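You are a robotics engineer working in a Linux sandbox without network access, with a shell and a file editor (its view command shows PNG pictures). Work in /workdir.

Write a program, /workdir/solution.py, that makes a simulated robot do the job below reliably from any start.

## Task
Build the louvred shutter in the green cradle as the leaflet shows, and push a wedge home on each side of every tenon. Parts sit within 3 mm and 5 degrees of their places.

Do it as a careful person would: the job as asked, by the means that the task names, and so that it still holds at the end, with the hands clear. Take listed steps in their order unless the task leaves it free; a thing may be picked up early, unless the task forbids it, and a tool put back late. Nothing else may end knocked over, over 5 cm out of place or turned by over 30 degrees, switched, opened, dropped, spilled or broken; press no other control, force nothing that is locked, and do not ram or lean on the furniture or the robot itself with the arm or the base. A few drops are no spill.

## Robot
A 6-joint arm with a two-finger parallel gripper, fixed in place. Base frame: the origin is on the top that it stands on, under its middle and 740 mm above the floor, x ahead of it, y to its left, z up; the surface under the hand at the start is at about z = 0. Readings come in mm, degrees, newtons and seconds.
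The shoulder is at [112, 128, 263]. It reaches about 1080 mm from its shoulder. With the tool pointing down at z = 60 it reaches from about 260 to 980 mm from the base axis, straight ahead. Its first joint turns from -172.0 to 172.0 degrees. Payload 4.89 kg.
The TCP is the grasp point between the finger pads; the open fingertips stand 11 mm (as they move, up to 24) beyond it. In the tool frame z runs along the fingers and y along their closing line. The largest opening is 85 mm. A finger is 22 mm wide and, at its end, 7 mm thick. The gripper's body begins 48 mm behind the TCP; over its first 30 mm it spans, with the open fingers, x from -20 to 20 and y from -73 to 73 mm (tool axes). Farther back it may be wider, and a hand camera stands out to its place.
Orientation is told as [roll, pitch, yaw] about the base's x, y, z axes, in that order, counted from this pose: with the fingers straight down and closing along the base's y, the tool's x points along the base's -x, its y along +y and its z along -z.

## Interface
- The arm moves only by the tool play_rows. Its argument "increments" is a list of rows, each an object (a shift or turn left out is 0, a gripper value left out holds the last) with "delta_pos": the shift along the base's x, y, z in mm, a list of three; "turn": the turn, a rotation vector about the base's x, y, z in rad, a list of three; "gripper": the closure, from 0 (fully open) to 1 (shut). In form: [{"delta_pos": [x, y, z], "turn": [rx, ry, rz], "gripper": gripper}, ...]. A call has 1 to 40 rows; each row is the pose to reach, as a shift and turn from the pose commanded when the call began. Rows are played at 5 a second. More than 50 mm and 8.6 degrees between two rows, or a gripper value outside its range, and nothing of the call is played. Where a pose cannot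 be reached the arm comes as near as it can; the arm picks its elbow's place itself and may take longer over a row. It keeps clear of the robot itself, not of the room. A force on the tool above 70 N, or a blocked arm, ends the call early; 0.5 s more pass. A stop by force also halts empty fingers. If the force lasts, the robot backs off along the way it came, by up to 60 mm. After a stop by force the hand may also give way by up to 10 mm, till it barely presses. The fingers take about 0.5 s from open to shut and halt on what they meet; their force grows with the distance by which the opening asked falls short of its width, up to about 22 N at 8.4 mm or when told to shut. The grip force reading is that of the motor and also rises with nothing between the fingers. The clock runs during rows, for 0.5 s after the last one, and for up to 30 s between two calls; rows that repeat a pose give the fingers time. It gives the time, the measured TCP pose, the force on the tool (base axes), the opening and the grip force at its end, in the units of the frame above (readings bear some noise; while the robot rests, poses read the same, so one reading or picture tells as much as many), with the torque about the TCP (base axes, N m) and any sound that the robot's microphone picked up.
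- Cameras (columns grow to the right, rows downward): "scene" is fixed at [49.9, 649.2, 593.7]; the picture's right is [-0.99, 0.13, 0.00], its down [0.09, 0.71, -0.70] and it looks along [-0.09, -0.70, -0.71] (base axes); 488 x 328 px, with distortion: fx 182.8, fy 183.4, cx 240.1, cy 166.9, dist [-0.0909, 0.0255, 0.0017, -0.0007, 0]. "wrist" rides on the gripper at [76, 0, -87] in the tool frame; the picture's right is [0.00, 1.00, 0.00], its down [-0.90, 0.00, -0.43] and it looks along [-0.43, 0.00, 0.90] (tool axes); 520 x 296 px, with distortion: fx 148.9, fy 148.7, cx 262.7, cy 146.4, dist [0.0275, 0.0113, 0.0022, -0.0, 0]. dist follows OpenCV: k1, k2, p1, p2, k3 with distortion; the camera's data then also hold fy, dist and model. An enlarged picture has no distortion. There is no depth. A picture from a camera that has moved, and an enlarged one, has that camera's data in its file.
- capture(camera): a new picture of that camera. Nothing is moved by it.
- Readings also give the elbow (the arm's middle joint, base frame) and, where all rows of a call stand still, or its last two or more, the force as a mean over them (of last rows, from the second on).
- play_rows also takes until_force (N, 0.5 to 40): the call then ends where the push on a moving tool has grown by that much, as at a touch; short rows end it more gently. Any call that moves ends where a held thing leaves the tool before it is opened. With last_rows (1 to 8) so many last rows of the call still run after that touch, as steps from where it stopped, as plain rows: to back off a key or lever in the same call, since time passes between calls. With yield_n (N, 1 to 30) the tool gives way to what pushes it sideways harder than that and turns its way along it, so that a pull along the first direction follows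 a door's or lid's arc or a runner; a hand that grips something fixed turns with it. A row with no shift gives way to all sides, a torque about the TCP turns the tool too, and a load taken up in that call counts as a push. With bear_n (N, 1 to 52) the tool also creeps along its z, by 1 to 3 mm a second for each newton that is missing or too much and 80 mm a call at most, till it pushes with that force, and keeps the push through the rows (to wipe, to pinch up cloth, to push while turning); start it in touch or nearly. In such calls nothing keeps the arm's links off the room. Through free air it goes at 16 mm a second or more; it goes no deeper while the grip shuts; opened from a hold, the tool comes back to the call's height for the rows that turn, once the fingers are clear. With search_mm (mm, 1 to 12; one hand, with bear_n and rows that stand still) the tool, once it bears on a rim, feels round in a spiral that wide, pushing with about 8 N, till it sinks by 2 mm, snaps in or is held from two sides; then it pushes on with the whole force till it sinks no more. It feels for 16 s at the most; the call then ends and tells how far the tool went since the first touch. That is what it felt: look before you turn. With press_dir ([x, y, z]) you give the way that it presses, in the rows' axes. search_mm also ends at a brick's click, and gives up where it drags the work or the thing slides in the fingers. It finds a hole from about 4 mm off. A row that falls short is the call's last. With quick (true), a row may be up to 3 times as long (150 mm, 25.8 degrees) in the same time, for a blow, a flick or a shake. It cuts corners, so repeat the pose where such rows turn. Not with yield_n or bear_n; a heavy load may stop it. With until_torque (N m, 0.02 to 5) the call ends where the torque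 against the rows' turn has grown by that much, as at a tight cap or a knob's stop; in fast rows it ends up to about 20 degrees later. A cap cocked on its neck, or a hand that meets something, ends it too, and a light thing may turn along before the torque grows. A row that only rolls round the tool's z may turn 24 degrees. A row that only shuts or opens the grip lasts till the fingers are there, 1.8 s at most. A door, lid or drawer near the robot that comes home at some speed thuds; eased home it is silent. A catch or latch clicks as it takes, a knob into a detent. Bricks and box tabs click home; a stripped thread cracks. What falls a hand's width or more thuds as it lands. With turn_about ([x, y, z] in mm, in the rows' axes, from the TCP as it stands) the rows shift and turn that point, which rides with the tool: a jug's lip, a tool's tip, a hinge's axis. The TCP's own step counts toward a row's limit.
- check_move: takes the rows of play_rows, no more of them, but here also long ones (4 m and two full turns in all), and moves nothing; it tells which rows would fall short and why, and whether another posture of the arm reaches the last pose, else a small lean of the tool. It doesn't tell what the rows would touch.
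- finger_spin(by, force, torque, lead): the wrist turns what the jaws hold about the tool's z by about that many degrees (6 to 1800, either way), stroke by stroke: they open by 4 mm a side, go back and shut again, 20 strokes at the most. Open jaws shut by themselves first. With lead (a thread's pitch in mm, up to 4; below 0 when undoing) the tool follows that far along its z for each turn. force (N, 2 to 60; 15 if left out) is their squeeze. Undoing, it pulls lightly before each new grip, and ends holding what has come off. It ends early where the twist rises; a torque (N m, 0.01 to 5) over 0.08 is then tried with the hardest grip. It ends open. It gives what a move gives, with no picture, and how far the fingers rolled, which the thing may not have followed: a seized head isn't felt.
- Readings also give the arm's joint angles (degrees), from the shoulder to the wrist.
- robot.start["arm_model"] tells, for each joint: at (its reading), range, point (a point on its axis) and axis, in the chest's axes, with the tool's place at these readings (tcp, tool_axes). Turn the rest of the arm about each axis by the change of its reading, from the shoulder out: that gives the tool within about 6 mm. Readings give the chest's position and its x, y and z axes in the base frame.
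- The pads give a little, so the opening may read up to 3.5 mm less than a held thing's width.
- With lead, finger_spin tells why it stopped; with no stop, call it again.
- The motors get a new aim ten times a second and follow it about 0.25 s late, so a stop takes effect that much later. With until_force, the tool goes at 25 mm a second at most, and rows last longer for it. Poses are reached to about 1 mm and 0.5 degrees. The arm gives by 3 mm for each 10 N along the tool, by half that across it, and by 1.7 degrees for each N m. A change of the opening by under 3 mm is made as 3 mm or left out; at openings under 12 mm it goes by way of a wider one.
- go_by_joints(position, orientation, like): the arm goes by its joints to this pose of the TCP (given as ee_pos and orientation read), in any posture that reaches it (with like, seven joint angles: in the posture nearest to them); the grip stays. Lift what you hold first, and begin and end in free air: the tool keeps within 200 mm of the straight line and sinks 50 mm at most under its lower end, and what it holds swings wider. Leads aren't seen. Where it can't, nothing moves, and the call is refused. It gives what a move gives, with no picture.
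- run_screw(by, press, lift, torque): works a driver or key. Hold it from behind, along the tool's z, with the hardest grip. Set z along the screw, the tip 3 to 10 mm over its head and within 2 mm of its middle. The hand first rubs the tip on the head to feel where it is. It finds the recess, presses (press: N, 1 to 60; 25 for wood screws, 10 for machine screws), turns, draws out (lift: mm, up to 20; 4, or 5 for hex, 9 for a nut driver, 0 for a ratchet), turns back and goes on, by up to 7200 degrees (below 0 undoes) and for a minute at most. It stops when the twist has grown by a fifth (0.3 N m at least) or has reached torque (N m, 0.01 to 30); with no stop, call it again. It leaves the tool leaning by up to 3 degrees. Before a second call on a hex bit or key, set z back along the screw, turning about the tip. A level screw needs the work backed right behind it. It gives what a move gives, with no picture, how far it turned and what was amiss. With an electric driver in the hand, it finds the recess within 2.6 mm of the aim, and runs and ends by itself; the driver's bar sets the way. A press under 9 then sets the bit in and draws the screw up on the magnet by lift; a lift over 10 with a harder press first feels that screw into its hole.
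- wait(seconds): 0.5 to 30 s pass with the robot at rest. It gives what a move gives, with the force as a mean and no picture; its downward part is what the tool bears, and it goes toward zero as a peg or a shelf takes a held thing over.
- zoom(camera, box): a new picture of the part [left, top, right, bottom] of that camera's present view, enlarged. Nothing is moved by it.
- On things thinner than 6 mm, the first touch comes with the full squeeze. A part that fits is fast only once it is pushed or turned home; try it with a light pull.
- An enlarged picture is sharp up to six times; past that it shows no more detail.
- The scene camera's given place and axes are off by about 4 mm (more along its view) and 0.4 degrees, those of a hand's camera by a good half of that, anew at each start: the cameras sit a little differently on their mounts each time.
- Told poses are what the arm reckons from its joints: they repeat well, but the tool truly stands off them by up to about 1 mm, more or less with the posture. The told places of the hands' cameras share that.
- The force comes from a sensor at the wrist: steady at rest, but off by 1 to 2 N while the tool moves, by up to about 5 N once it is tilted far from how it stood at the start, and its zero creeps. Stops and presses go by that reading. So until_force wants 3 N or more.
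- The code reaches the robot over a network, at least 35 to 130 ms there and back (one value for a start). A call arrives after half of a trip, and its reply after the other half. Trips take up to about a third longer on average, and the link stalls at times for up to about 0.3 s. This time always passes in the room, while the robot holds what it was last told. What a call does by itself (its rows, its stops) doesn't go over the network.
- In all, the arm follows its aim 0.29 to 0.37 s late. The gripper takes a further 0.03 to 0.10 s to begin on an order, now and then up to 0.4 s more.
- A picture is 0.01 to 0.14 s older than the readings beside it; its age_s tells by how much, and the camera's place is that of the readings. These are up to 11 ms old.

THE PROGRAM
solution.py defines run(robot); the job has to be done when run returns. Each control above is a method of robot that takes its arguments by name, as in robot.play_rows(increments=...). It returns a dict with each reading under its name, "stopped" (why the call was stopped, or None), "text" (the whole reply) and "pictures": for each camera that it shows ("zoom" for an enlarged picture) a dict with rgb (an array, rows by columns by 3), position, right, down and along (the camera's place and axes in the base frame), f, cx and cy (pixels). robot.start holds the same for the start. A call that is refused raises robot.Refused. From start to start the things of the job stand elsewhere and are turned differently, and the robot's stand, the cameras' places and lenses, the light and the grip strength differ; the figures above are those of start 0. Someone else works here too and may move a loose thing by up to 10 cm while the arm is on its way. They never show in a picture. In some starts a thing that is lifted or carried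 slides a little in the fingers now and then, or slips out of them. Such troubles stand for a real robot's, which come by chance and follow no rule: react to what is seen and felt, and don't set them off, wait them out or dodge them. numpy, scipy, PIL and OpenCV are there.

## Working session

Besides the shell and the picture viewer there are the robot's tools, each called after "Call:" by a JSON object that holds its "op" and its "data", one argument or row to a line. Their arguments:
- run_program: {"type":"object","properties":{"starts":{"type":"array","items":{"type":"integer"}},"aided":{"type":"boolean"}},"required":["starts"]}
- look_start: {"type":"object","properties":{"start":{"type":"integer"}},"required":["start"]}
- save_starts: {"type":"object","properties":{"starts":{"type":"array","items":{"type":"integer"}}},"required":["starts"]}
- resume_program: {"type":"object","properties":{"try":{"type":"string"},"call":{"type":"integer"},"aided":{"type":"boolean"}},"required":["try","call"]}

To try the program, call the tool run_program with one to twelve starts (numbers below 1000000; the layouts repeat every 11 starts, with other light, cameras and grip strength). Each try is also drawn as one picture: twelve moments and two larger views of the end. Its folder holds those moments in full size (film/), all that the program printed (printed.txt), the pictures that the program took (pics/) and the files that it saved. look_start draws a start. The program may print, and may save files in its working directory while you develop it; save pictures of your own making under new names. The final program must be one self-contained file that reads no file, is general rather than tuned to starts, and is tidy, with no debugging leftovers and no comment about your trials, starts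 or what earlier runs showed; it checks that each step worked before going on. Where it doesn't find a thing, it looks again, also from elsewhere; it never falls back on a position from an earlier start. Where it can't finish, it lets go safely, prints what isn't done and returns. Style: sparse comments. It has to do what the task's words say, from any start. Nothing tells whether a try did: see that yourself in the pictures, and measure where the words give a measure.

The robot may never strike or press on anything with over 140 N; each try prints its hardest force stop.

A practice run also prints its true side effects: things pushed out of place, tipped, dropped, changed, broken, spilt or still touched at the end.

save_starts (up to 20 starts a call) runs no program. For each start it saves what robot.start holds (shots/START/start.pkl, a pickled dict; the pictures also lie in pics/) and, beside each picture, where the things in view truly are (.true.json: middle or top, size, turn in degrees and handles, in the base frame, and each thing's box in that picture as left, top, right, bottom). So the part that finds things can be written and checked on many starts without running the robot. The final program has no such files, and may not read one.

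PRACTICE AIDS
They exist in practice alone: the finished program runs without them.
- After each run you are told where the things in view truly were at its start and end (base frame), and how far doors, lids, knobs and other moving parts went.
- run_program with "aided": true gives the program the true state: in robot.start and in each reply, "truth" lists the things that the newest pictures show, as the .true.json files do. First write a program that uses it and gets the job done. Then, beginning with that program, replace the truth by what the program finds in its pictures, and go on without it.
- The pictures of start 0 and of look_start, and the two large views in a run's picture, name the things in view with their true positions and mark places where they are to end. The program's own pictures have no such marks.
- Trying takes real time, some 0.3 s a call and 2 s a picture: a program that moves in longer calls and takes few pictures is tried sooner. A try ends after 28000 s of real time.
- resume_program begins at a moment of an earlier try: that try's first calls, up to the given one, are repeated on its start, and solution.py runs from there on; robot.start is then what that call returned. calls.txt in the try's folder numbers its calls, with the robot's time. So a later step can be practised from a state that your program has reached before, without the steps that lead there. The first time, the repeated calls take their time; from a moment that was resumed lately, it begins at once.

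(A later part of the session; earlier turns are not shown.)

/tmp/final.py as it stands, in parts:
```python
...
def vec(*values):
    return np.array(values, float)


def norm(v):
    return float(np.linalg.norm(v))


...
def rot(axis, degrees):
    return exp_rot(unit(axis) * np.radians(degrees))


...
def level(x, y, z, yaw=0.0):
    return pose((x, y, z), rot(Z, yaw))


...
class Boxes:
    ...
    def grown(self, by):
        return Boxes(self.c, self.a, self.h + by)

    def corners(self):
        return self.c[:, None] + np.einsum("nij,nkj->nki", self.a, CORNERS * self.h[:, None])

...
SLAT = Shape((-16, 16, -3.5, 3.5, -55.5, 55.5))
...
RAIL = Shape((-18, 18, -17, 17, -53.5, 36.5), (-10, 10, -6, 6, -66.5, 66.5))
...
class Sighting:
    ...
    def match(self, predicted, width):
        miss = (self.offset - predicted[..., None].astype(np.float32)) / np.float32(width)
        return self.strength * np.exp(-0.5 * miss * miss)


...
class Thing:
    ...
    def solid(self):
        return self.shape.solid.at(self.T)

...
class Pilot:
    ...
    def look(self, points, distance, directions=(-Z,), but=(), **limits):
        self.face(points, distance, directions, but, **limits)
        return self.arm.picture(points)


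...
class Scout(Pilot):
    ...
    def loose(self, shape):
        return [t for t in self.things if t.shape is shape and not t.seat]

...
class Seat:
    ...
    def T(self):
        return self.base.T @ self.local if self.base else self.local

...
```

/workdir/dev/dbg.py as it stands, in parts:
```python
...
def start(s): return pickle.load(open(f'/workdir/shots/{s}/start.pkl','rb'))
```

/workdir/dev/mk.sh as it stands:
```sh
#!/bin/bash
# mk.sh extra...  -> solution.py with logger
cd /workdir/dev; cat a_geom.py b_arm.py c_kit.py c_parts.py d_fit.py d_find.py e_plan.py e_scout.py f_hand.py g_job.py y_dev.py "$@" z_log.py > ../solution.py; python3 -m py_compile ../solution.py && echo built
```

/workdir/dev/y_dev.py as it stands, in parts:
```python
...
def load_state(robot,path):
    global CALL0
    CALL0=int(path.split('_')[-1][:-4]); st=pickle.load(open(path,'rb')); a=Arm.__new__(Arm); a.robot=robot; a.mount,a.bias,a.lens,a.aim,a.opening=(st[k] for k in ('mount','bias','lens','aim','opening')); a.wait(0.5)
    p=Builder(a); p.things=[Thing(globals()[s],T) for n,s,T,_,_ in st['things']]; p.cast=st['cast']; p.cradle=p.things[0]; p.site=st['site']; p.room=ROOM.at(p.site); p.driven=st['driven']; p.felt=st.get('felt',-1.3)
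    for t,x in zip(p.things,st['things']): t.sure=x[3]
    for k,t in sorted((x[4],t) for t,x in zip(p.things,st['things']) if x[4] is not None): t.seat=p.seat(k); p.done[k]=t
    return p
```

View /workdir/pics/m.png

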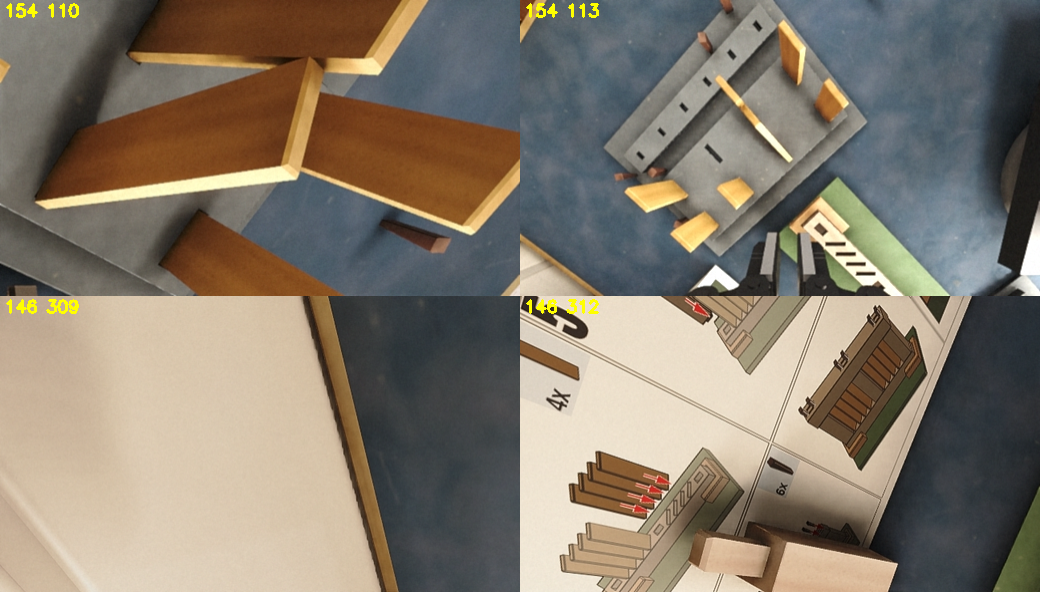

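```bash
cd /workdir/dev; ls ../runs/056_start154/state_* ../runs/056_start146/state_* | sed 's/.*start//' | tr '\n' ' '; cat > e26.py <<'EOF'
def run(robot):
    slat=robot.start['time_s']<400
    import glob
    p=load_state(robot,sorted(glob.glob('/workdir/runs/056_start%d/state_*'%(154 if slat else 146)),key=lambda f:int(f.split('_')[-1][:-4]))[-1]); a=p.arm; a.aim=a.T.copy(); a.opening=a.width
    w=min(p.loose(SLAT if slat else RAIL),key=lambda t:norm(t.place-(vec(466,-31,64) if slat else vec(123,318,75))))
    w.T=level(492,-56,73,143) if slat else level(374,363,70,130)
    for way in range(0,360,90):
        p.look(w.solid.grown(35).corners(),170+w.shape.size,[p.site[:3,:3]@rot(Z,way+45)@vec(.7,0,-1)],[w])
EOF
./mk.sh e26.py; cat t50.py; cat ../runs/0{47,48,52,56}*/notes.txt | python3 -c "
import sys,re,collections
d=collections.defaultdict(list)
for l in sys.stdin:
    m=re.match(r'inspect (\w+).*?\[(.*?)\]',l)
    if m: d[m[1]].append(max(float(x) for x in re.findall(r\"'([\d.]+)\+\",m[2])))
for k,v in d.items(): v.sort(); print(k,len(v),v[:22])"
```

```text
146/state_113.pkl 146/state_135.pkl 146/state_158.pkl 146/state_183.pkl 146/state_204.pkl 146/state_229.pkl 146/state_251.pkl 146/state_284.pkl 146/state_37.pkl 146/state_68.pkl 146/state_90.pkl 154/state_36.pkl 154/state_66.pkl 154/state_89.pkl built
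from lib import *
say=print
def offline(path):
    st=pickle.load(open(path,'rb')); a=FakeArm(); a.mount,a.aim,a.opening=st['mount'],st['aim'],st['opening']; a.T=a.aim; a.q=joints_for(a.aim); a.width=a.opening
    p=Builder(a); p.things=[Thing(globals()[s],T) for n,s,T,_,_ in st['things']]; p.cradle=p.things[0]; p.site=st['site']; p.room=ROOM.at(p.site)
    for k,t in sorted((x[4],t) for t,x in zip(p.things,st['things']) if x[4] is not None): t.seat=p.seat(k); p.done[k]=t
    return p
if __name__=='__main__':
    p=offline('/workdir/runs/029_start28/state_640.pkl'); w=p.loose(WEDGE)[0]; B=p.loose(SLAT_BOARD)[0]
    print(len(p.done),fmt(inv(B.T)@w.T),(inv(B.T)@w.T)[:3,:3].round(2),w.solid.gap(p.bulk(w),10), fmt(B.T))
    D=p.shoves(w); print(len(D)); 
    for c,f,s in D[:12]: print(round(c),(inv(B.T)[:3,:3]@s).round(),round(angle(f[:3,2],-Z)))
lower 87 [0.21, 0.83, 0.84, 0.84, 0.84, 0.84, 0.84, 0.84, 0.84, 0.85, 0.85, 0.85, 0.85, 0.85, 0.85, 0.85, 0.85, 0.85, 0.85, 0.86, 0.86, 0.86]
upper 35 [0.83, 0.83, 0.84, 0.84, 0.84, 0.84, 0.84, 0.84, 0.84, 0.84, 0.85, 0.85, 0.85, 0.85, 0.85, 0.85, 0.85, 0.85, 0.85, 0.85, 0.85, 0.85]
wedge 278 [0.26, 0.32, 0.32, 0.34, 0.35, 0.41, 0.57, 0.61, 0.62, 0.62, 0.63, 0.63, 0.63, 0.64, 0.64, 0.64, 0.64, 0.64, 0.65, 0.65, 0.66, 0.66]
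rail 51 [0.09, 0.1, 0.11, 0.19, 0.23, 0.24, 0.25, 0.27, 0.3, 0.66, 0.68, 0.7, 0.7, 0.71, 0.71, 0.71, 0.72, 0.72, 0.75, 0.76, 0.76, 0.76]
slat 13 [0.22, 0.29, 0.3, 0.35, 0.74, 0.78, 0.78, 0.79, 0.79, 0.8, 0.82, 0.82, 0.83]
```

Call:
{"op": "resume_program", "data": {
  "try": "056_start154",
  "call": 111
}}

```text
start 154: the program ran to its end; ended at 213 s after 9 calls; force stops 0; side effects: none; picture: runs/057_start154/film.png
truly, at the start (base frame, mm): lower stile middle [55.0, 393.0, 23.0], turned 45.0 degrees; upper stile middle [23.0, 533.0, 22.0], turned 52.0 degrees; tenoned rail middle [44.0, 250.0, 76.0], turned -45.0 degrees; tenoned rail middle [121.0, 329.0, 76.0], turned -45.0 degrees; tenoned rail middle [238.0, 490.0, 67.0], turned -174.0 degrees; oak slat middle [407.0, -85.0, 64.0], turned -48.0 degrees; oak slat middle [453.0, -135.0, 64.0], turned -48.0 degrees; oak slat middle [466.0, -31.0, 64.0], turned -48.0 degrees; oak slat middle [512.0, -81.0, 64.0], turned -48.0 degrees; oak slat middle [526.0, 23.0, 64.0], turned -48.0 degrees; oak slat middle [571.0, -27.0, 64.0], turned -48.0 degrees; oak slat middle [585.0, 77.0, 64.0], turned -48.0 degrees; oak slat middle [631.0, 26.0, 64.0], turned -48.0 degrees; small walnut wedge middle [345.0, -240.0, 17.0], turned -24.0 degrees; small walnut wedge middle [538.0, -217.0, 25.0], turned -63.0 degrees; small walnut wedge middle [567.0, -170.0, 25.0], turned -176.0 degrees
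truly, at the end (base frame, mm): lower stile middle [311.0, 184.0, 29.0], turned -45.0 degrees; upper stile middle [23.0, 533.0, 22.0], turned 52.0 degrees; tenoned rail middle [44.0, 250.0, 76.0], turned -45.0 degrees; tenoned rail middle [121.0, 329.0, 76.0], turned -45.0 degrees; tenoned rail middle [238.0, 490.0, 67.0], turned -174.0 degrees; oak slat middle [407.0, -85.0, 64.0], turned -48.0 degrees; oak slat middle [453.0, -135.0, 64.0], turned -48.0 degrees; oak slat middle [481.0, -46.0, 65.0], turned -49.0 degrees; oak slat middle [515.0, -85.0, 65.0], turned -48.0 degrees; oak slat middle [526.0, 23.0, 64.0], turned -48.0 degrees; oak slat middle [236.0, 259.0, 86.0], turned 0.0 degrees; oak slat middle [585.0, 77.0, 64.0], turned -48.0 degrees; oak slat middle [631.0, 26.0, 64.0], turned -48.0 degrees; small walnut wedge middle [345.0, -240.0, 17.0], turned -24.0 degrees; small walnut wedge middle [538.0, -217.0, 25.0], turned -63.0 degrees; small walnut wedge middle [567.0, -170.0, 25.0], turned -176.0 degrees
```

Call:
{"op": "resume_program", "data": {
  "try": "056_start146",
  "call": 326
}}

```text
start 146: the program ran to its end; ended at 569 s after 9 calls; force stops 0; side effects: none; picture: runs/058_start146/film.png
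truly, at the start (base frame, mm): lower stile middle [69.0, 393.0, 23.0], turned 36.0 degrees; upper stile middle [26.0, 453.0, 23.0], turned 36.0 degrees; tenoned rail middle [35.0, 254.0, 76.0], turned -54.0 degrees; tenoned rail middle [124.0, 319.0, 76.0], turned -54.0 degrees; tenoned rail middle [337.0, 462.0, 19.0], turned 121.0 degrees; oak slat middle [435.0, -124.0, 64.0], turned -45.0 degrees; oak slat middle [483.0, -172.0, 64.0], turned -45.0 degrees; oak slat middle [491.0, -67.0, 64.0], turned -45.0 degrees; oak slat middle [540.0, -115.0, 64.0], turned -45.0 degrees; oak slat middle [548.0, -11.0, 64.0], turned -45.0 degrees; oak slat middle [596.0, -59.0, 64.0], turned -45.0 degrees; oak slat middle [605.0, 46.0, 64.0], turned -45.0 degrees; oak slat middle [653.0, -2.0, 64.0], turned -45.0 degrees; small walnut wedge middle [408.0, -305.0, 17.0], turned -132.0 degrees; small walnut wedge middle [568.0, -224.0, 25.0], turned -37.0 degrees; small walnut wedge middle [658.0, -71.0, 25.0], turned 134.0 degrees
truly, at the end (base frame, mm): lower stile middle [347.0, 149.0, 29.0], turned -45.0 degrees; upper stile middle [26.0, 453.0, 23.0], turned 36.0 degrees; tenoned rail middle [250.0, 246.0, 98.0], turned -45.0 degrees; tenoned rail middle [391.0, 380.0, 60.0], turned -43.0 degrees; tenoned rail middle [337.0, 462.0, 19.0], turned 121.0 degrees; oak slat middle [307.0, 189.0, 86.0], turned 0.0 degrees; oak slat middle [324.0, 172.0, 86.0], turned 0.0 degrees; oak slat middle [273.0, 223.0, 86.0], turned 0.0 degrees; oak slat middle [290.0, 206.0, 86.0], turned 0.0 degrees; oak slat middle [387.0, 108.0, 86.0], turned 0.0 degrees; oak slat middle [370.0, 125.0, 86.0], turned 0.0 degrees; oak slat middle [421.0, 74.0, 86.0], turned 0.0 degrees;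 oak slat middle [404.0, 91.0, 86.0], turned 0.0 degrees; small walnut wedge middle [568.0, -224.0, 25.0], turned -37.0 degrees; small walnut wedge middle [658.0, -71.0, 25.0], turned 134.0 degrees; small walnut wedge middle [613.0, 109.0, 17.0], turned 36.0 degrees
```

```bash
cd /workdir; ls; ls dev | head -100; wc -l dev/[a-gyz]_*.py; cat dev/mk.sh
```

```text
__pycache__
dev
mont.py
pics
runs
shots
solution.py
start0
tools_list.py
a_geom.py
b_arm.py
ba.py
bak47
bak52
bak56
base0.py
c_kit.py
c_parts.py
cal014.pkl
cal014b.pkl
case
ck.py
d_find.py
d_fit.py
dbg.py
dry.py
e1.py
e10.py
e11.py
e12.py
e13.py
e14.py
e15.py
e16.py
e17.py
e18.py
e19.py
e2.py
e20.py
e21.py
e22.py
e23.py
e24.py
e25.py
e26.py
e3.py
e4.py
e5.py
e6.py
e7.py
e8.py
e9.py
e_plan.py
e_scout.py
ed.py
f_hand.old
f_hand.py
fake.py
fin.py
g_job.old
g_job.py
insp.pkl
lg.py
lib.py
mk.sh
mo.py
mounts.pkl
off.py
pp.py
replay.py
rp.py
sm.py
sol024.py
st.py
strip.py
sv.py
t1.py
t10.py
t11.py
t12.py
t13.py
t14.py
t15.py
t16.py
t17.py
t18.py
t19.py
t2.py
t20.py
t21.py
t22.py
t23.py
t24.py
t25.py
t26.py
t27.py
t28.py
t29.py
t3.py
t30.py
t31.py
t32.py
t33.py
t34.py
t35.py
t36.py
t37.py
t38.py
t39.py
   246 dev/a_geom.py
   132 dev/b_arm.py
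    64 dev/c_kit.py
   143 dev/c_parts.py
   199 dev/d_find.py
   151 dev/d_fit.py
   181 dev/e_plan.py
   251 dev/e_scout.py
   419 dev/f_hand.py
   339 dev/g_job.py
    19 dev/y_dev.py
    25 dev/z_log.py
  2169 total
#!/bin/bash
# mk.sh extra...  -> solution.py with logger
cd /workdir/dev; cat a_geom.py b_arm.py c_kit.py c_parts.py d_fit.py d_find.py e_plan.py e_scout.py f_hand.py g_job.py y_dev.py "$@" z_log.py > ../solution.py; python3 -m py_compile ../solution.py && echo built
```

```bash
cd /workdir; cat dev/a_geom.py dev/c_kit.py dev/c_parts.py
```

```text
"""Builds the louvred shutter: lower stile, slats, rails, upper stile, wedges."""
import collections
import itertools

import cv2
import numpy as np
from scipy import ndimage
from scipy.spatial.transform import Rotation

# ---------------------------------------------------------------- geometry

X, Y, Z = np.eye(3)
DOWN = np.diag([-1.0, 1.0, -1.0])
CORNERS = np.array(list(itertools.product((-1.0, 1.0), repeat=3)))


def vec(*values):
    return np.array(values, float)


def norm(v):
    return float(np.linalg.norm(v))


def unit(v):
    return np.asarray(v, float) / max(norm(v), 1e-12)


def cross(a, b):
    return vec(a[1] * b[2] - a[2] * b[1], a[2] * b[0] - a[0] * b[2], a[0] * b[1] - a[1] * b[0])


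def exp_rot(w):
    return cv2.Rodrigues(np.array(w, float))[0]


def log_rot(R):
    return Rotation.from_matrix(R).as_rotvec()


def rot(axis, degrees):
    return exp_rot(unit(axis) * np.radians(degrees))


def angle(a, b):
    return float(np.degrees(np.arccos(np.clip(unit(a) @ unit(b), -1, 1))))


def heading(v):
    return float(np.degrees(np.arctan2(v[1], v[0])))


def pose(p=(0, 0, 0), R=None):
    T = np.eye(4)
    T[:3, 3] = p
    if R is not None:
        T[:3, :3] = R
    return T


def level(x, y, z, yaw=0.0):
    return pose((x, y, z), rot(Z, yaw))


def inv(T):
    return pose(-T[:3, :3].T @ T[:3, 3], T[:3, :3].T)


def apply(T, points):
    return np.asarray(points, float) @ T[:3, :3].T + T[:3, 3]


def shifted(T, d):
    return pose(T[:3, 3] + d, T[:3, :3])


def turned(T, R, about):
    return pose(about + R @ (T[:3, 3] - about), R @ T[:3, :3])


def apart(A, B):
    """Distance (mm) and angle (degrees) between two poses."""
    cosine = (np.trace(A[:3, :3].T @ B[:3, :3]) - 1) / 2
    return norm(A[:3, 3] - B[:3, 3]), float(np.degrees(np.arccos(np.clip(cosine, -1, 1))))


def between(A, B, step=45.0, turn=8.0):
    """Evenly spaced poses after A, up to B."""
    d, w = B[:3, 3] - A[:3, 3], log_rot(B[:3, :3] @ A[:3, :3].T)
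    n = max(1, int(np.ceil(max(norm(d) / step, np.degrees(norm(w)) / turn))))
    return [pose(A[:3, 3] + d * k / n, exp_rot(w * k / n) @ A[:3, :3]) for k in range(1, n + 1)]


class Boxes:
    """A set of oriented boxes: centres, axes (as columns) and half sizes."""

    def __init__(self, centres=(), axes=(), halves=()):
        self.c = np.array(centres, float).reshape(-1, 3)
        self.a = np.array(axes, float).reshape(-1, 3, 3)
        self.h = np.array(halves, float).reshape(-1, 3)

    @staticmethod
    def spans(*spans):
        s = np.array(spans, float).reshape(-1, 3, 2)
        return Boxes(s.mean(2), [np.eye(3)] * len(s), np.abs(s[..., 1] - s[..., 0]) / 2)

    @staticmethod
    def join(sets):
        sets = list(sets) + [Boxes()]
        return Boxes(*(np.concatenate([getattr(s, k) for s in sets]) for k in "cah"))

    def __add__(self, other):
        return Boxes.join([self, other])

    def at(self, T):
        return Boxes(apply(T, self.c), T[:3, :3] @ self.a, self.h)

    def __getitem__(self, which):
        return Boxes(self.c[which], self.a[which], self.h[which])

    def grown(self, by):
        return Boxes(self.c, self.a, self.h + by)

    def corners(self):
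        return self.c[:, None] + np.einsum("nij,nkj->nki", self.a, CORNERS * self.h[:, None])

    def gap(self, other, far=40.0):
        """A lower bound on the distance between the sets (separating axes), at most far."""
        if not len(self.c) or not len(other.c):
            return far
        reach = [np.einsum("nij,nj->ni", np.abs(s.a), s.h) for s in (self, other)]
        d = other.c[None] - self.c[:, None]
        i, j = np.nonzero((np.abs(d) - reach[0][:, None] - reach[1][None]).max(2) < far)
        if not len(i):
            return far
        a, b = self.a[i].transpose(0, 2, 1), other.a[j].transpose(0, 2, 1)
        mixed = np.cross(a[:, :, None], b[:, None]).reshape(-1, 9, 3)
        length = np.linalg.norm(mixed, axis=2, keepdims=True)
        mixed = np.where(length > 1e-3, mixed / np.maximum(length, 1e-3), a[:, :1])
        axes = np.concatenate([a, b, mixed], 1)
        room = (np.abs(axes @ d[i, j][..., None]) - np.abs(axes @ self.a[i]) @ self.h[i][..., None]
                - np.abs(axes @ other.a[j]) @ other.h[j][..., None])
        return min(far, float(room.max(1).min()))

    def hide(self, eye, points, slack=0.6):
        """Which of the points lie behind a box, seen from the eye."""
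        if not len(self.c) or not len(points):
            return np.zeros(len(points), bool)
        rays = points - eye
        length = np.linalg.norm(rays, axis=1)
        d = (rays / length[:, None]) @ self.a
        d = np.where(np.abs(d) < 1e-9, 1e-9, d)
        o = np.einsum("nij,ni->nj", self.a, eye - self.c)[:, None]
        one, two = (-self.h[:, None] - o) / d, (self.h[:, None] - o) / d
        near, far = np.minimum(one, two).max(2), np.maximum(one, two).min(2)
        return ((near < far) & (near > 0) & (near < length - slack)).any(0)


# ---------------------------------------------------------------- the robot's shape

SHOULDER = vec(60, 0, 263)
UPPER_ARM, FOREARM, SIDE, WRIST, HAND = 425.0, 392.0, 134.0, 100.0, 242.1
JOINT_LOW = vec(-165, -90, 9, -62, 14, -172)
JOINT_HIGH = vec(165, 108, 161, 268, 166, 172)
FULL_OPENING = 85.0
GIVE = 0.3  # mm for each newton
LENS = pose((75.75, 0, -87), np.array([[0, 1, 0], [-0.90261, 0, -0.43046], [-0.43046, 0, 0.90261]]).T)
STAND = Boxes.spans((-145, 145, -215, 145, 78, 102), (-125, 125, -125, 125, 0, 78))
TRUNK = Boxes.spans((0, 120, -60, 60, 100, 330), (-140, -90, -215, -165, 100, 1200))
# How far the upper arm may lean back, by the first joint's angle, before the elbow meets the mast.
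MAST_FIRST = (5, 20, 30, 40, 55, 70, 80, 90, 100, 110, 130, 165)
MAST_LEAN = (-90, -26, -20, -16.5, -15, -13, -10, -7, -3, 0, 4, 8)


def joints_for(T):
    """Joint angles (degrees) for a tool pose, elbow up; None where it is out of range."""
    t = T[:3, 2]
    w = T[:3, 3] - HAND * t - SHOULDER
    rho = np.hypot(w[0], w[1])
    if rho <= SIDE + 1:
        return None
    q1 = np.arctan2(w[1], w[0]) - np.arcsin(SIDE / rho)
    out, left = vec(np.cos(q1), np.sin(q1), 0), vec(-np.sin(q1), np.cos(q1), 0)
    a = unit(cross(t, left))
    w = w - WRIST * a
    r, z = w @ out, w[2]
    bend = (r * r + z * z - UPPER_ARM ** 2 - FOREARM ** 2) / (2 * UPPER_ARM * FOREARM)
    if abs(bend) > 1:
        return None
    q3 = np.arccos(bend)
    q2 = np.arctan2(r, z) - np.arctan2(FOREARM * np.sin(q3), UPPER_ARM + FOREARM * bend)
    q4 = (q2 + q3 - np.arctan2(-a[2], a @ out) + 1.33) % (2 * np.pi) - 1.33
    q6 = np.arctan2(-cross(t, a) @ T[:3, 0], -a @ T[:3, 0])
    q = np.degrees([q1, q2, q3, q4, np.arccos(np.clip(t @ left, -1, 1)), q6])
    return q if (q >= JOINT_LOW).all() and (q <= JOINT_HIGH).all() else None


def arm_frames(q):
    """The tool's pose and the arm's links (as boxes) at these joint angles."""
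    q1, q2, q3, q4, q5, q6 = np.radians(q)
    out, left = vec(np.cos(q1), np.sin(q1), 0), vec(-np.sin(q1), np.cos(q1), 0)
    upper, fore = (out * np.sin(b) + Z * np.cos(b) for b in (q2, q2 + q3))
    a = out * np.cos(q2 + q3 - q4) - Z * np.sin(q2 + q3 - q4)
    t = cross(left, a) * np.sin(q5) + left * np.cos(q5)
    x = -a * np.cos(q6) - cross(t, a) * np.sin(q6)
    elbow = SHOULDER + UPPER_ARM * upper
    wrist = elbow + FOREARM * fore
    neck = wrist + SIDE * left + WRIST * a
    links = [(SHOULDER + 138 * left + upper * 212, upper, left, (275, 58, 58)),
             (elbow + 7 * left + fore * 196, fore, left, (240, 48, 48)),
             (wrist + 40 * left, left, a, (92, 42, 42)),
             (neck - 55 * a, a, left, (100, 42, 42)),
             (neck + 25 * t, t, a, (80, 42, 42))]
    boxes = Boxes([k[0] for k in links], [np.array([k[1], k[2], cross(k[1], k[2])]).T for k in links],
                  [k[3] for k in links])
    return pose(neck + HAND * t, np.array([x, cross(t, x), t]).T), boxes


def tip_reach(width):
    """How far the fingertips stand beyond the TCP."""
    return np.sqrt(57.5 ** 2 - (width / 2 - 5.7) ** 2) - 33.0


def finger_boxes(width):
    tip, h = tip_reach(width), width / 2
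    steps = [(11, 7.5, 0, 38), (8, 15.5, 6, 14), (8, 19, 14, 24), (11, 25, 24, 38), (20, 31, 38, 58)]
    return Boxes.spans(*[(-x, x, s * h, s * (h + y), tip - a, tip - b) for s in (-1, 1) for x, y, a, b in steps])


def palm_boxes(width):
    wide = 62 + 11 * width / FULL_OPENING
    return Boxes.spans((-20, 20, -wide, wide, -95, tip_reach(width) - 58), (-39, 39, -44, 44, -145, -72),
                       (35, 104, -24, 24, -132, -78), (-62, -35, -20, 20, -128, -72))


def hand_boxes(width):
    return finger_boxes(width) + palm_boxes(width)


def self_clear(q, links, hand, leeway):
    """Whether the arm and hand keep off the robot itself."""
    if q[1] < np.interp(q[0], MAST_FIRST, MAST_LEAN):
        return False
    return ((hand + links[2:]).gap(links[:1] + TRUNK, 25) >= 20 - leeway and hand.gap(links[1:2], 25) >= 15 - leeway
            and hand.gap(STAND, 25) >= 8 - leeway / 2)

# ---------------------------------------------------------------- the kit


class Shape:
    """A thing's bulk (boxes), the edges by which it is recognised, and the ways to hold it."""

    def __init__(self, *spans):
        self.solid = Boxes.spans(*spans)
        self.edges = np.zeros((0, 5, 3))
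        self.turns, self.leans, self.grasps, self.handles, self.hulls = [np.eye(4)], [], [], [], []
        self.foot = vec(0, 0, self.solid.corners()[..., 2].min(initial=0))
        self.rests, self.size = [pose(-self.foot)], np.abs(self.solid.corners()).max(initial=0)

    def add(self, T, a, b, one, two, dark=(0, 0, 0)):
        """An edge from a to b between two faces (their normals); dark points into a hole."""
        edge = np.vstack([apply(T, [a, b]), np.array([one, two, dark], float) @ T[:3, :3].T])
        self.edges = np.concatenate([self.edges, edge[None]])

    def loft(self, *rings):
        """A body through rectangles (z, half x, half y), from the lowest up."""
        loops = [ring(hx, hy, z) for z, hx, hy in rings]
        self.hulls.append(np.vstack(loops))
        T, faces = np.eye(4), [[-Z] * 4]
        for low, high in zip(loops, loops[1:]):
            faces.append([unit(cross(low[k] - low[k - 1], high[k] - low[k])) for k in range(4)])
            if low[0, 2] != high[0, 2]:
                for k in range(4):
                    self.add(T, low[k - 1], high[k - 1], faces[-1][k - 1], faces[-1][k])
        faces.append([Z] * 4)
        for loop, below, above in zip(loops, faces, faces[1:]):
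            for k in range(4):
                self.add(T, loop[k - 1], loop[k], below[k], above[k])
        return self

    def holes(self, places, hx, hy, dark=True):
        for T in places:
            loop = ring(hx, hy, 0)
            for k in range(4):
                self.add(T, loop[k - 1], loop[k], Z, Z, -unit(loop[k - 1] + loop[k]) * dark)
        return self

    def include(self, other, T):
        self.solid += other.solid.at(T)
        edges = other.edges @ T[:3, :3].T
        edges[:, :2] += T[:3, 3]
        self.edges = np.concatenate([self.edges, edges])
        return self

    def plate(self, outline, z):
        """The upper edges of an upright body with this outline (anticlockwise)."""
        loop = [vec(x, y, z) for x, y in outline]
        for k in range(len(loop)):
            self.add(np.eye(4), loop[k - 1], loop[k], Z, unit(cross(loop[k] - loop[k - 1], Z)))
        return self


def ring(hx, hy, z):
    return np.array([(hx, hy, z), (-hx, hy, z), (-hx, -hy, z), (hx, -hy, z)], float)


def outline(x0, x1, y0, y1):
    return [(x1, y1), (x0, y1), (x0, y0), (x1, y0)]


def block(hx, hy, hz):
    return Shape((-hx, hx, -hy, hy, -hz, hz)).loft((-hz, hx, hy), (hz, hx, hy))


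def cradle_shape():
    sides = list(itertools.product((-1, 1), repeat=2))
    shape = Shape((-173, 173, -75, 75, 0, PLATE), *[(s * 106, s * 171.5, t * 18, t * 33.3, PLATE, 31.3) for s, t in sides],
                  *[(s * 161.5, s * 171.5, -33, 33, PLATE, 31.3) for s in (-1, 1)])
    shape.plate(outline(-173, 173, -75, 75), PLATE)
    for s, (c, z) in itertools.product((-1, 1), ((0, 29.6), (1.8, 32))):
        half = [(172.5 - c, 34 - c), (105.3 + c, 34 - c), (105.3 + c, 17.6 + c), (160.8 + c, 17.6 + c)]
        shape.plate([(s * x, s * y) for x, y in half + [(x, -y) for x, y in half[::-1]]], z)
    return shape


def board_shape(racks, holes, hx, hy):
    shape = Shape((-125, 125, -165, 165, 0, BOARD), *[(x0, x1, -y, y, BOARD, RACK) for x0, x1, y in racks])
    for x0, x1, y in racks:
        shape.plate(outline(x0, x1, -y, y), RACK)
    return shape.plate(outline(-125, 125, -165, 165), BOARD).holes([level(x, y, RACK) for x, y in holes], hx, hy)


def leaflet_shape():
    shape = Shape(*[(-211, 211, 25 * k, 195, 0, 44 * k) for k in range(1, 7)])
    slope = pose((0, 0, 2), rot(X, 60.3))
    shape.solid += Boxes.spans((-211, 211, -3, 305, -30, 0.5)).at(slope)
    return shape.holes([slope @ pose((0, 151.5, 0))], 210.5, 151.5, dark=False)


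PLATE, BOARD, RACK = 14.0, 8.0, 22.0
MORTISES = (-138.0, 0.0, 138.0)
SLOTS = (-105.0, -81.0, -57.0, -33.0, 33.0, 57.0, 81.0, 105.0)
SLAT_PLACES = [(x, y) for x in (-70.0, -2.0) for y in (-120.0, -40.0, 40.0, 120.0)]
RAIL_PLACES = [(80.0, y) for y in (-110.0, 0.0, 110.0)]
WEDGE_PLACES = [(71.0, y) for y in range(-125, 126, 50)]

CRADLE, LEAFLET = cradle_shape(), leaflet_shape()
SLAT_BOARD = board_shape([(-97, 25, 144.5), (53, 89, 144)], WEDGE_PLACES, 6.2, 3.5)
STILE_BOARD = board_shape([(52, 108, 140)], RAIL_PLACES, 10.2, 6.2)
LOWER = block(160, 17, 15).holes([level(x, 0, 15) for x in MORTISES], 10.15, 6.25)
LOWER.holes([level(x, 0, 15, 45) for x in SLOTS], 16.15, 3.7)
UPPER = block(160, 17, 15).holes([level(x, 0, 15) for x in MORTISES], 17.65, 6.3)
UPPER.holes([level(x, 0, -15, 45) @ pose(R=rot(X, 180)) for x in SLOTS], 16.15, 3.7)
STILES = (LOWER, UPPER)
SLAT = Shape((-16, 16, -3.5, 3.5, -55.5, 55.5))
SLAT.loft((-55.5, 15, 2.5), (-54.5, 16, 3.5), (54.5, 16, 3.5), (55.5, 15, 2.5))
RAIL = Shape((-18, 18, -17, 17, -53.5, 36.5), (-10, 10, -6, 6, -66.5, 66.5))
RAIL.loft((-66.5, 9, 5), (-65.5, 10, 6), (-53.5, 10, 6)).loft((-53.5, 18, 17), (36.5, 18, 17))
RAIL.loft((36.5, 10, 6), (64.7, 10, 6), (66.3, 8.5, 4.5))
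WEDGE = Shape((-4, 4, -6, 6, 6, 17), (-3, 3, -6, 6, -6, 6), (-2.3, 2.3, -6, 6, -17, -6))
WEDGE.loft((-17, 2.2, 5.8), (17, 4.65, 5.8))
SLAT.turns = [np.eye(4), pose(R=rot(Y, 180))]
LOWER.rests = UPPER.rests = [pose(15 * Z, rot(X, roll)) for roll in (0, 180)]
for _side in (1, -1):
    LOWER.rests += [pose(17 * Z, rot(X, 90 * _side)), pose(160 * Z, rot(Y, 90 * _side))]
    SLAT.rests += [pose(3.5 * Z, rot(X, 90 * _side))]
    RAIL.rests += [pose(17 * Z, rot(X, 90 * _side)), pose(18 * Z, rot(Y, 90 * _side))]
    WEDGE.rests += [pose(5.8 * Z, rot(X, 90 * _side)), pose(3.4 * Z, rot(Y, 85.9 * _side))]
WEDGE.leans = [pose(13 * Z, rot(axis, slant)) for axis in (X, Y) for slant in (45, -45)]
BOARDS = {SLAT_BOARD: (SLAT, [level(x, y, BOARD + 55.5) for x, y in SLAT_PLACES]),
          STILE_BOARD: (RAIL, [level(x, y, RACK + 53.5) for x, y in RAIL_PLACES])}
KIT = {LOWER: 1, UPPER: 1, RAIL: 3, SLAT: 8, WEDGE: 6}
NAMES = {LOWER: "lower stile", UPPER: "upper stile", RAIL: "rail", SLAT: "slat", WEDGE: "wedge"}


class Grasp:
    """A way to hold a part: the tool's pose in its frame, with the fingers leaning about their closing line.

    A skewed grasp comes in askew, for parts at the end of the arm's reach."""

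    def __init__(self, closing, width, tip, lean, cost, skew=0.0, length=Z, up=Z):
        along = rot(closing, lean) @ -up
        self.width, self.cost = width, cost + abs(lean) / 2 + 3 * abs(skew)
        self.tool = pose(tip - tip_reach(width) * along, np.array([cross(closing, along), closing, along]).T)
        self.pads = pose(tip - 8 * along, np.array([cross(closing, up), closing, up]).T)
        self.pick = turned(self.tool, rot(length, skew), self.pads[:3, 3])
        self.lean, self.skew = lean, skew  # dev


def pinches(closing, width, points, bite, leans, cost=0.0, skews=(0,), length=Z):
    """Grasps whose fingertips reach by the bite past one of the points."""
    return [Grasp(s * closing, width, point + bite * rot(s * closing, lean) @ -Z, lean, cost + 3 * k, skew, length)
            for k, point in enumerate(points) for lean in leans for s in (1, -1) for skew in skews]


def low_tip(closing, lean, up, down):
    """Where the fingertips' middle is, from the corner of theirs that is farthest down."""
    edge = cross(closing, rot(closing, lean) @ up)
    return -11 * edge * np.sign(round(edge @ down, 6))


def nips(closing, width, heights, reach):
    """Grasps for a thin part that lies flat: the pads' low corners reach that far past its axis."""
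    grasps = []
    for z, s, lean in itertools.product(heights, (1, -1), both(38, 45, 52, 62, 72, 90, 110, 130)):
        down = unit(rot(s * closing, lean) @ -Z * (1, 1, 0))
        tip = z * Z + reach * down + low_tip(s * closing, lean, Z, down)
        grasps.append(Grasp(s * closing, width, tip, lean, 8 + heights[0] - z))
    return grasps


def tenon_grasps(closing, width, shoulder):
    """Grasps by a tenon, with the fingers just clear of its shoulder."""
    out = np.sign(shoulder)
    return [Grasp(s * closing, width, (shoulder + out * (2 + 11 * np.sin(np.radians(abs(slant))))) * Z
                  + 5 * rot(s * closing, slant) @ -Z * out * (1, 1, 0), slant, 70, up=out * Z)
            for s in (1, -1) for slant in both(35, 50, 65, 90)]


def spans(width, rest):
    """Grasps from end to end, to take a lying part out of a narrow place."""
    up, reach = rest[2, :3], rest[2, 3] - 1.3
    length = unit(Z - up * up[2])
    ways = [(0, side) for side in [0] + both(3, 5.5, 8)] + [(lean, 0) for lean in both(12, 20, 28, 35, 42, 50)]
    return [Grasp(s * length, width, side * cross(length, up) - reach * up + low_tip(s * length, lean, up, -up),
                  lean, 60 + 2 * abs(side), up=up) for s in (1, -1) for lean, side in ways]


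def both(*values):
    return [s * v for v in values for s in (1, -1)]


LEANS = [0] + both(12, 25, 38, 45, 52)
SKEWS = [0] + both(6, 12, 17)
LOWER.grasps = UPPER.grasps = pinches(Y, 34, [(x, 0, 3) for x in (0, 14, -14)], 11, LEANS[:5], 0, SKEWS, X)
# Held by these, a stile cannot be carried, but it can be drawn out of a narrow place.
LOWER.handles = UPPER.handles = pinches(Y, 34, [(x, 0, 3) for x in both(50, 85, 120, 148)], 11, LEANS[:5])
# These take a stile that has rolled over, and take it anew once it stands on its end.
LOWER.grasps += [Grasp(s * cross(X, up), width, 2 * up + 8 * rot(s * cross(X, up), lean) @ -up, lean, 60, up=up)
                 for up, width in ((Z, 34), (-Z, 34), (Y, 30), (-Y, 30)) for s in (1, -1)
                 for lean in (-15, 0, 15, 33, 39)]
SLAT.grasps = pinches(X, 32, [(0, y, 44) for y in (0, 4, -4, 7, -7)], 9, LEANS[:7]) + nips(X, 32, (46, 20), 2.2)
for _closing, _width in ((Y, 34), (X, 36)):
    RAIL.grasps += pinches(_closing, _width, [(0, 0, 24)], 10, LEANS, _width - 34)
    RAIL.grasps += pinches(_closing, _width, [(0, 0, -6)], 8, both(65, 78, 90, 102, 115, 130), 0, SKEWS)
for _shoulder in (-53.5, 36.5):
    RAIL.grasps += tenon_grasps(X, 20, _shoulder) + tenon_grasps(Y, 12, _shoulder)
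WEDGE.grasps = (pinches(Y, 11.6, [(0, 0, 11)], 4, LEANS) + pinches(X, 8.6, [(0, 0, 11)], 4, LEANS, 25)
                + nips(Y, 11.6, (12, 9), 3.0) + nips(X, 8.6, (12,), 4.5))
for _rest in WEDGE.rests[1:]:
    WEDGE.grasps += spans(34, _rest)
```

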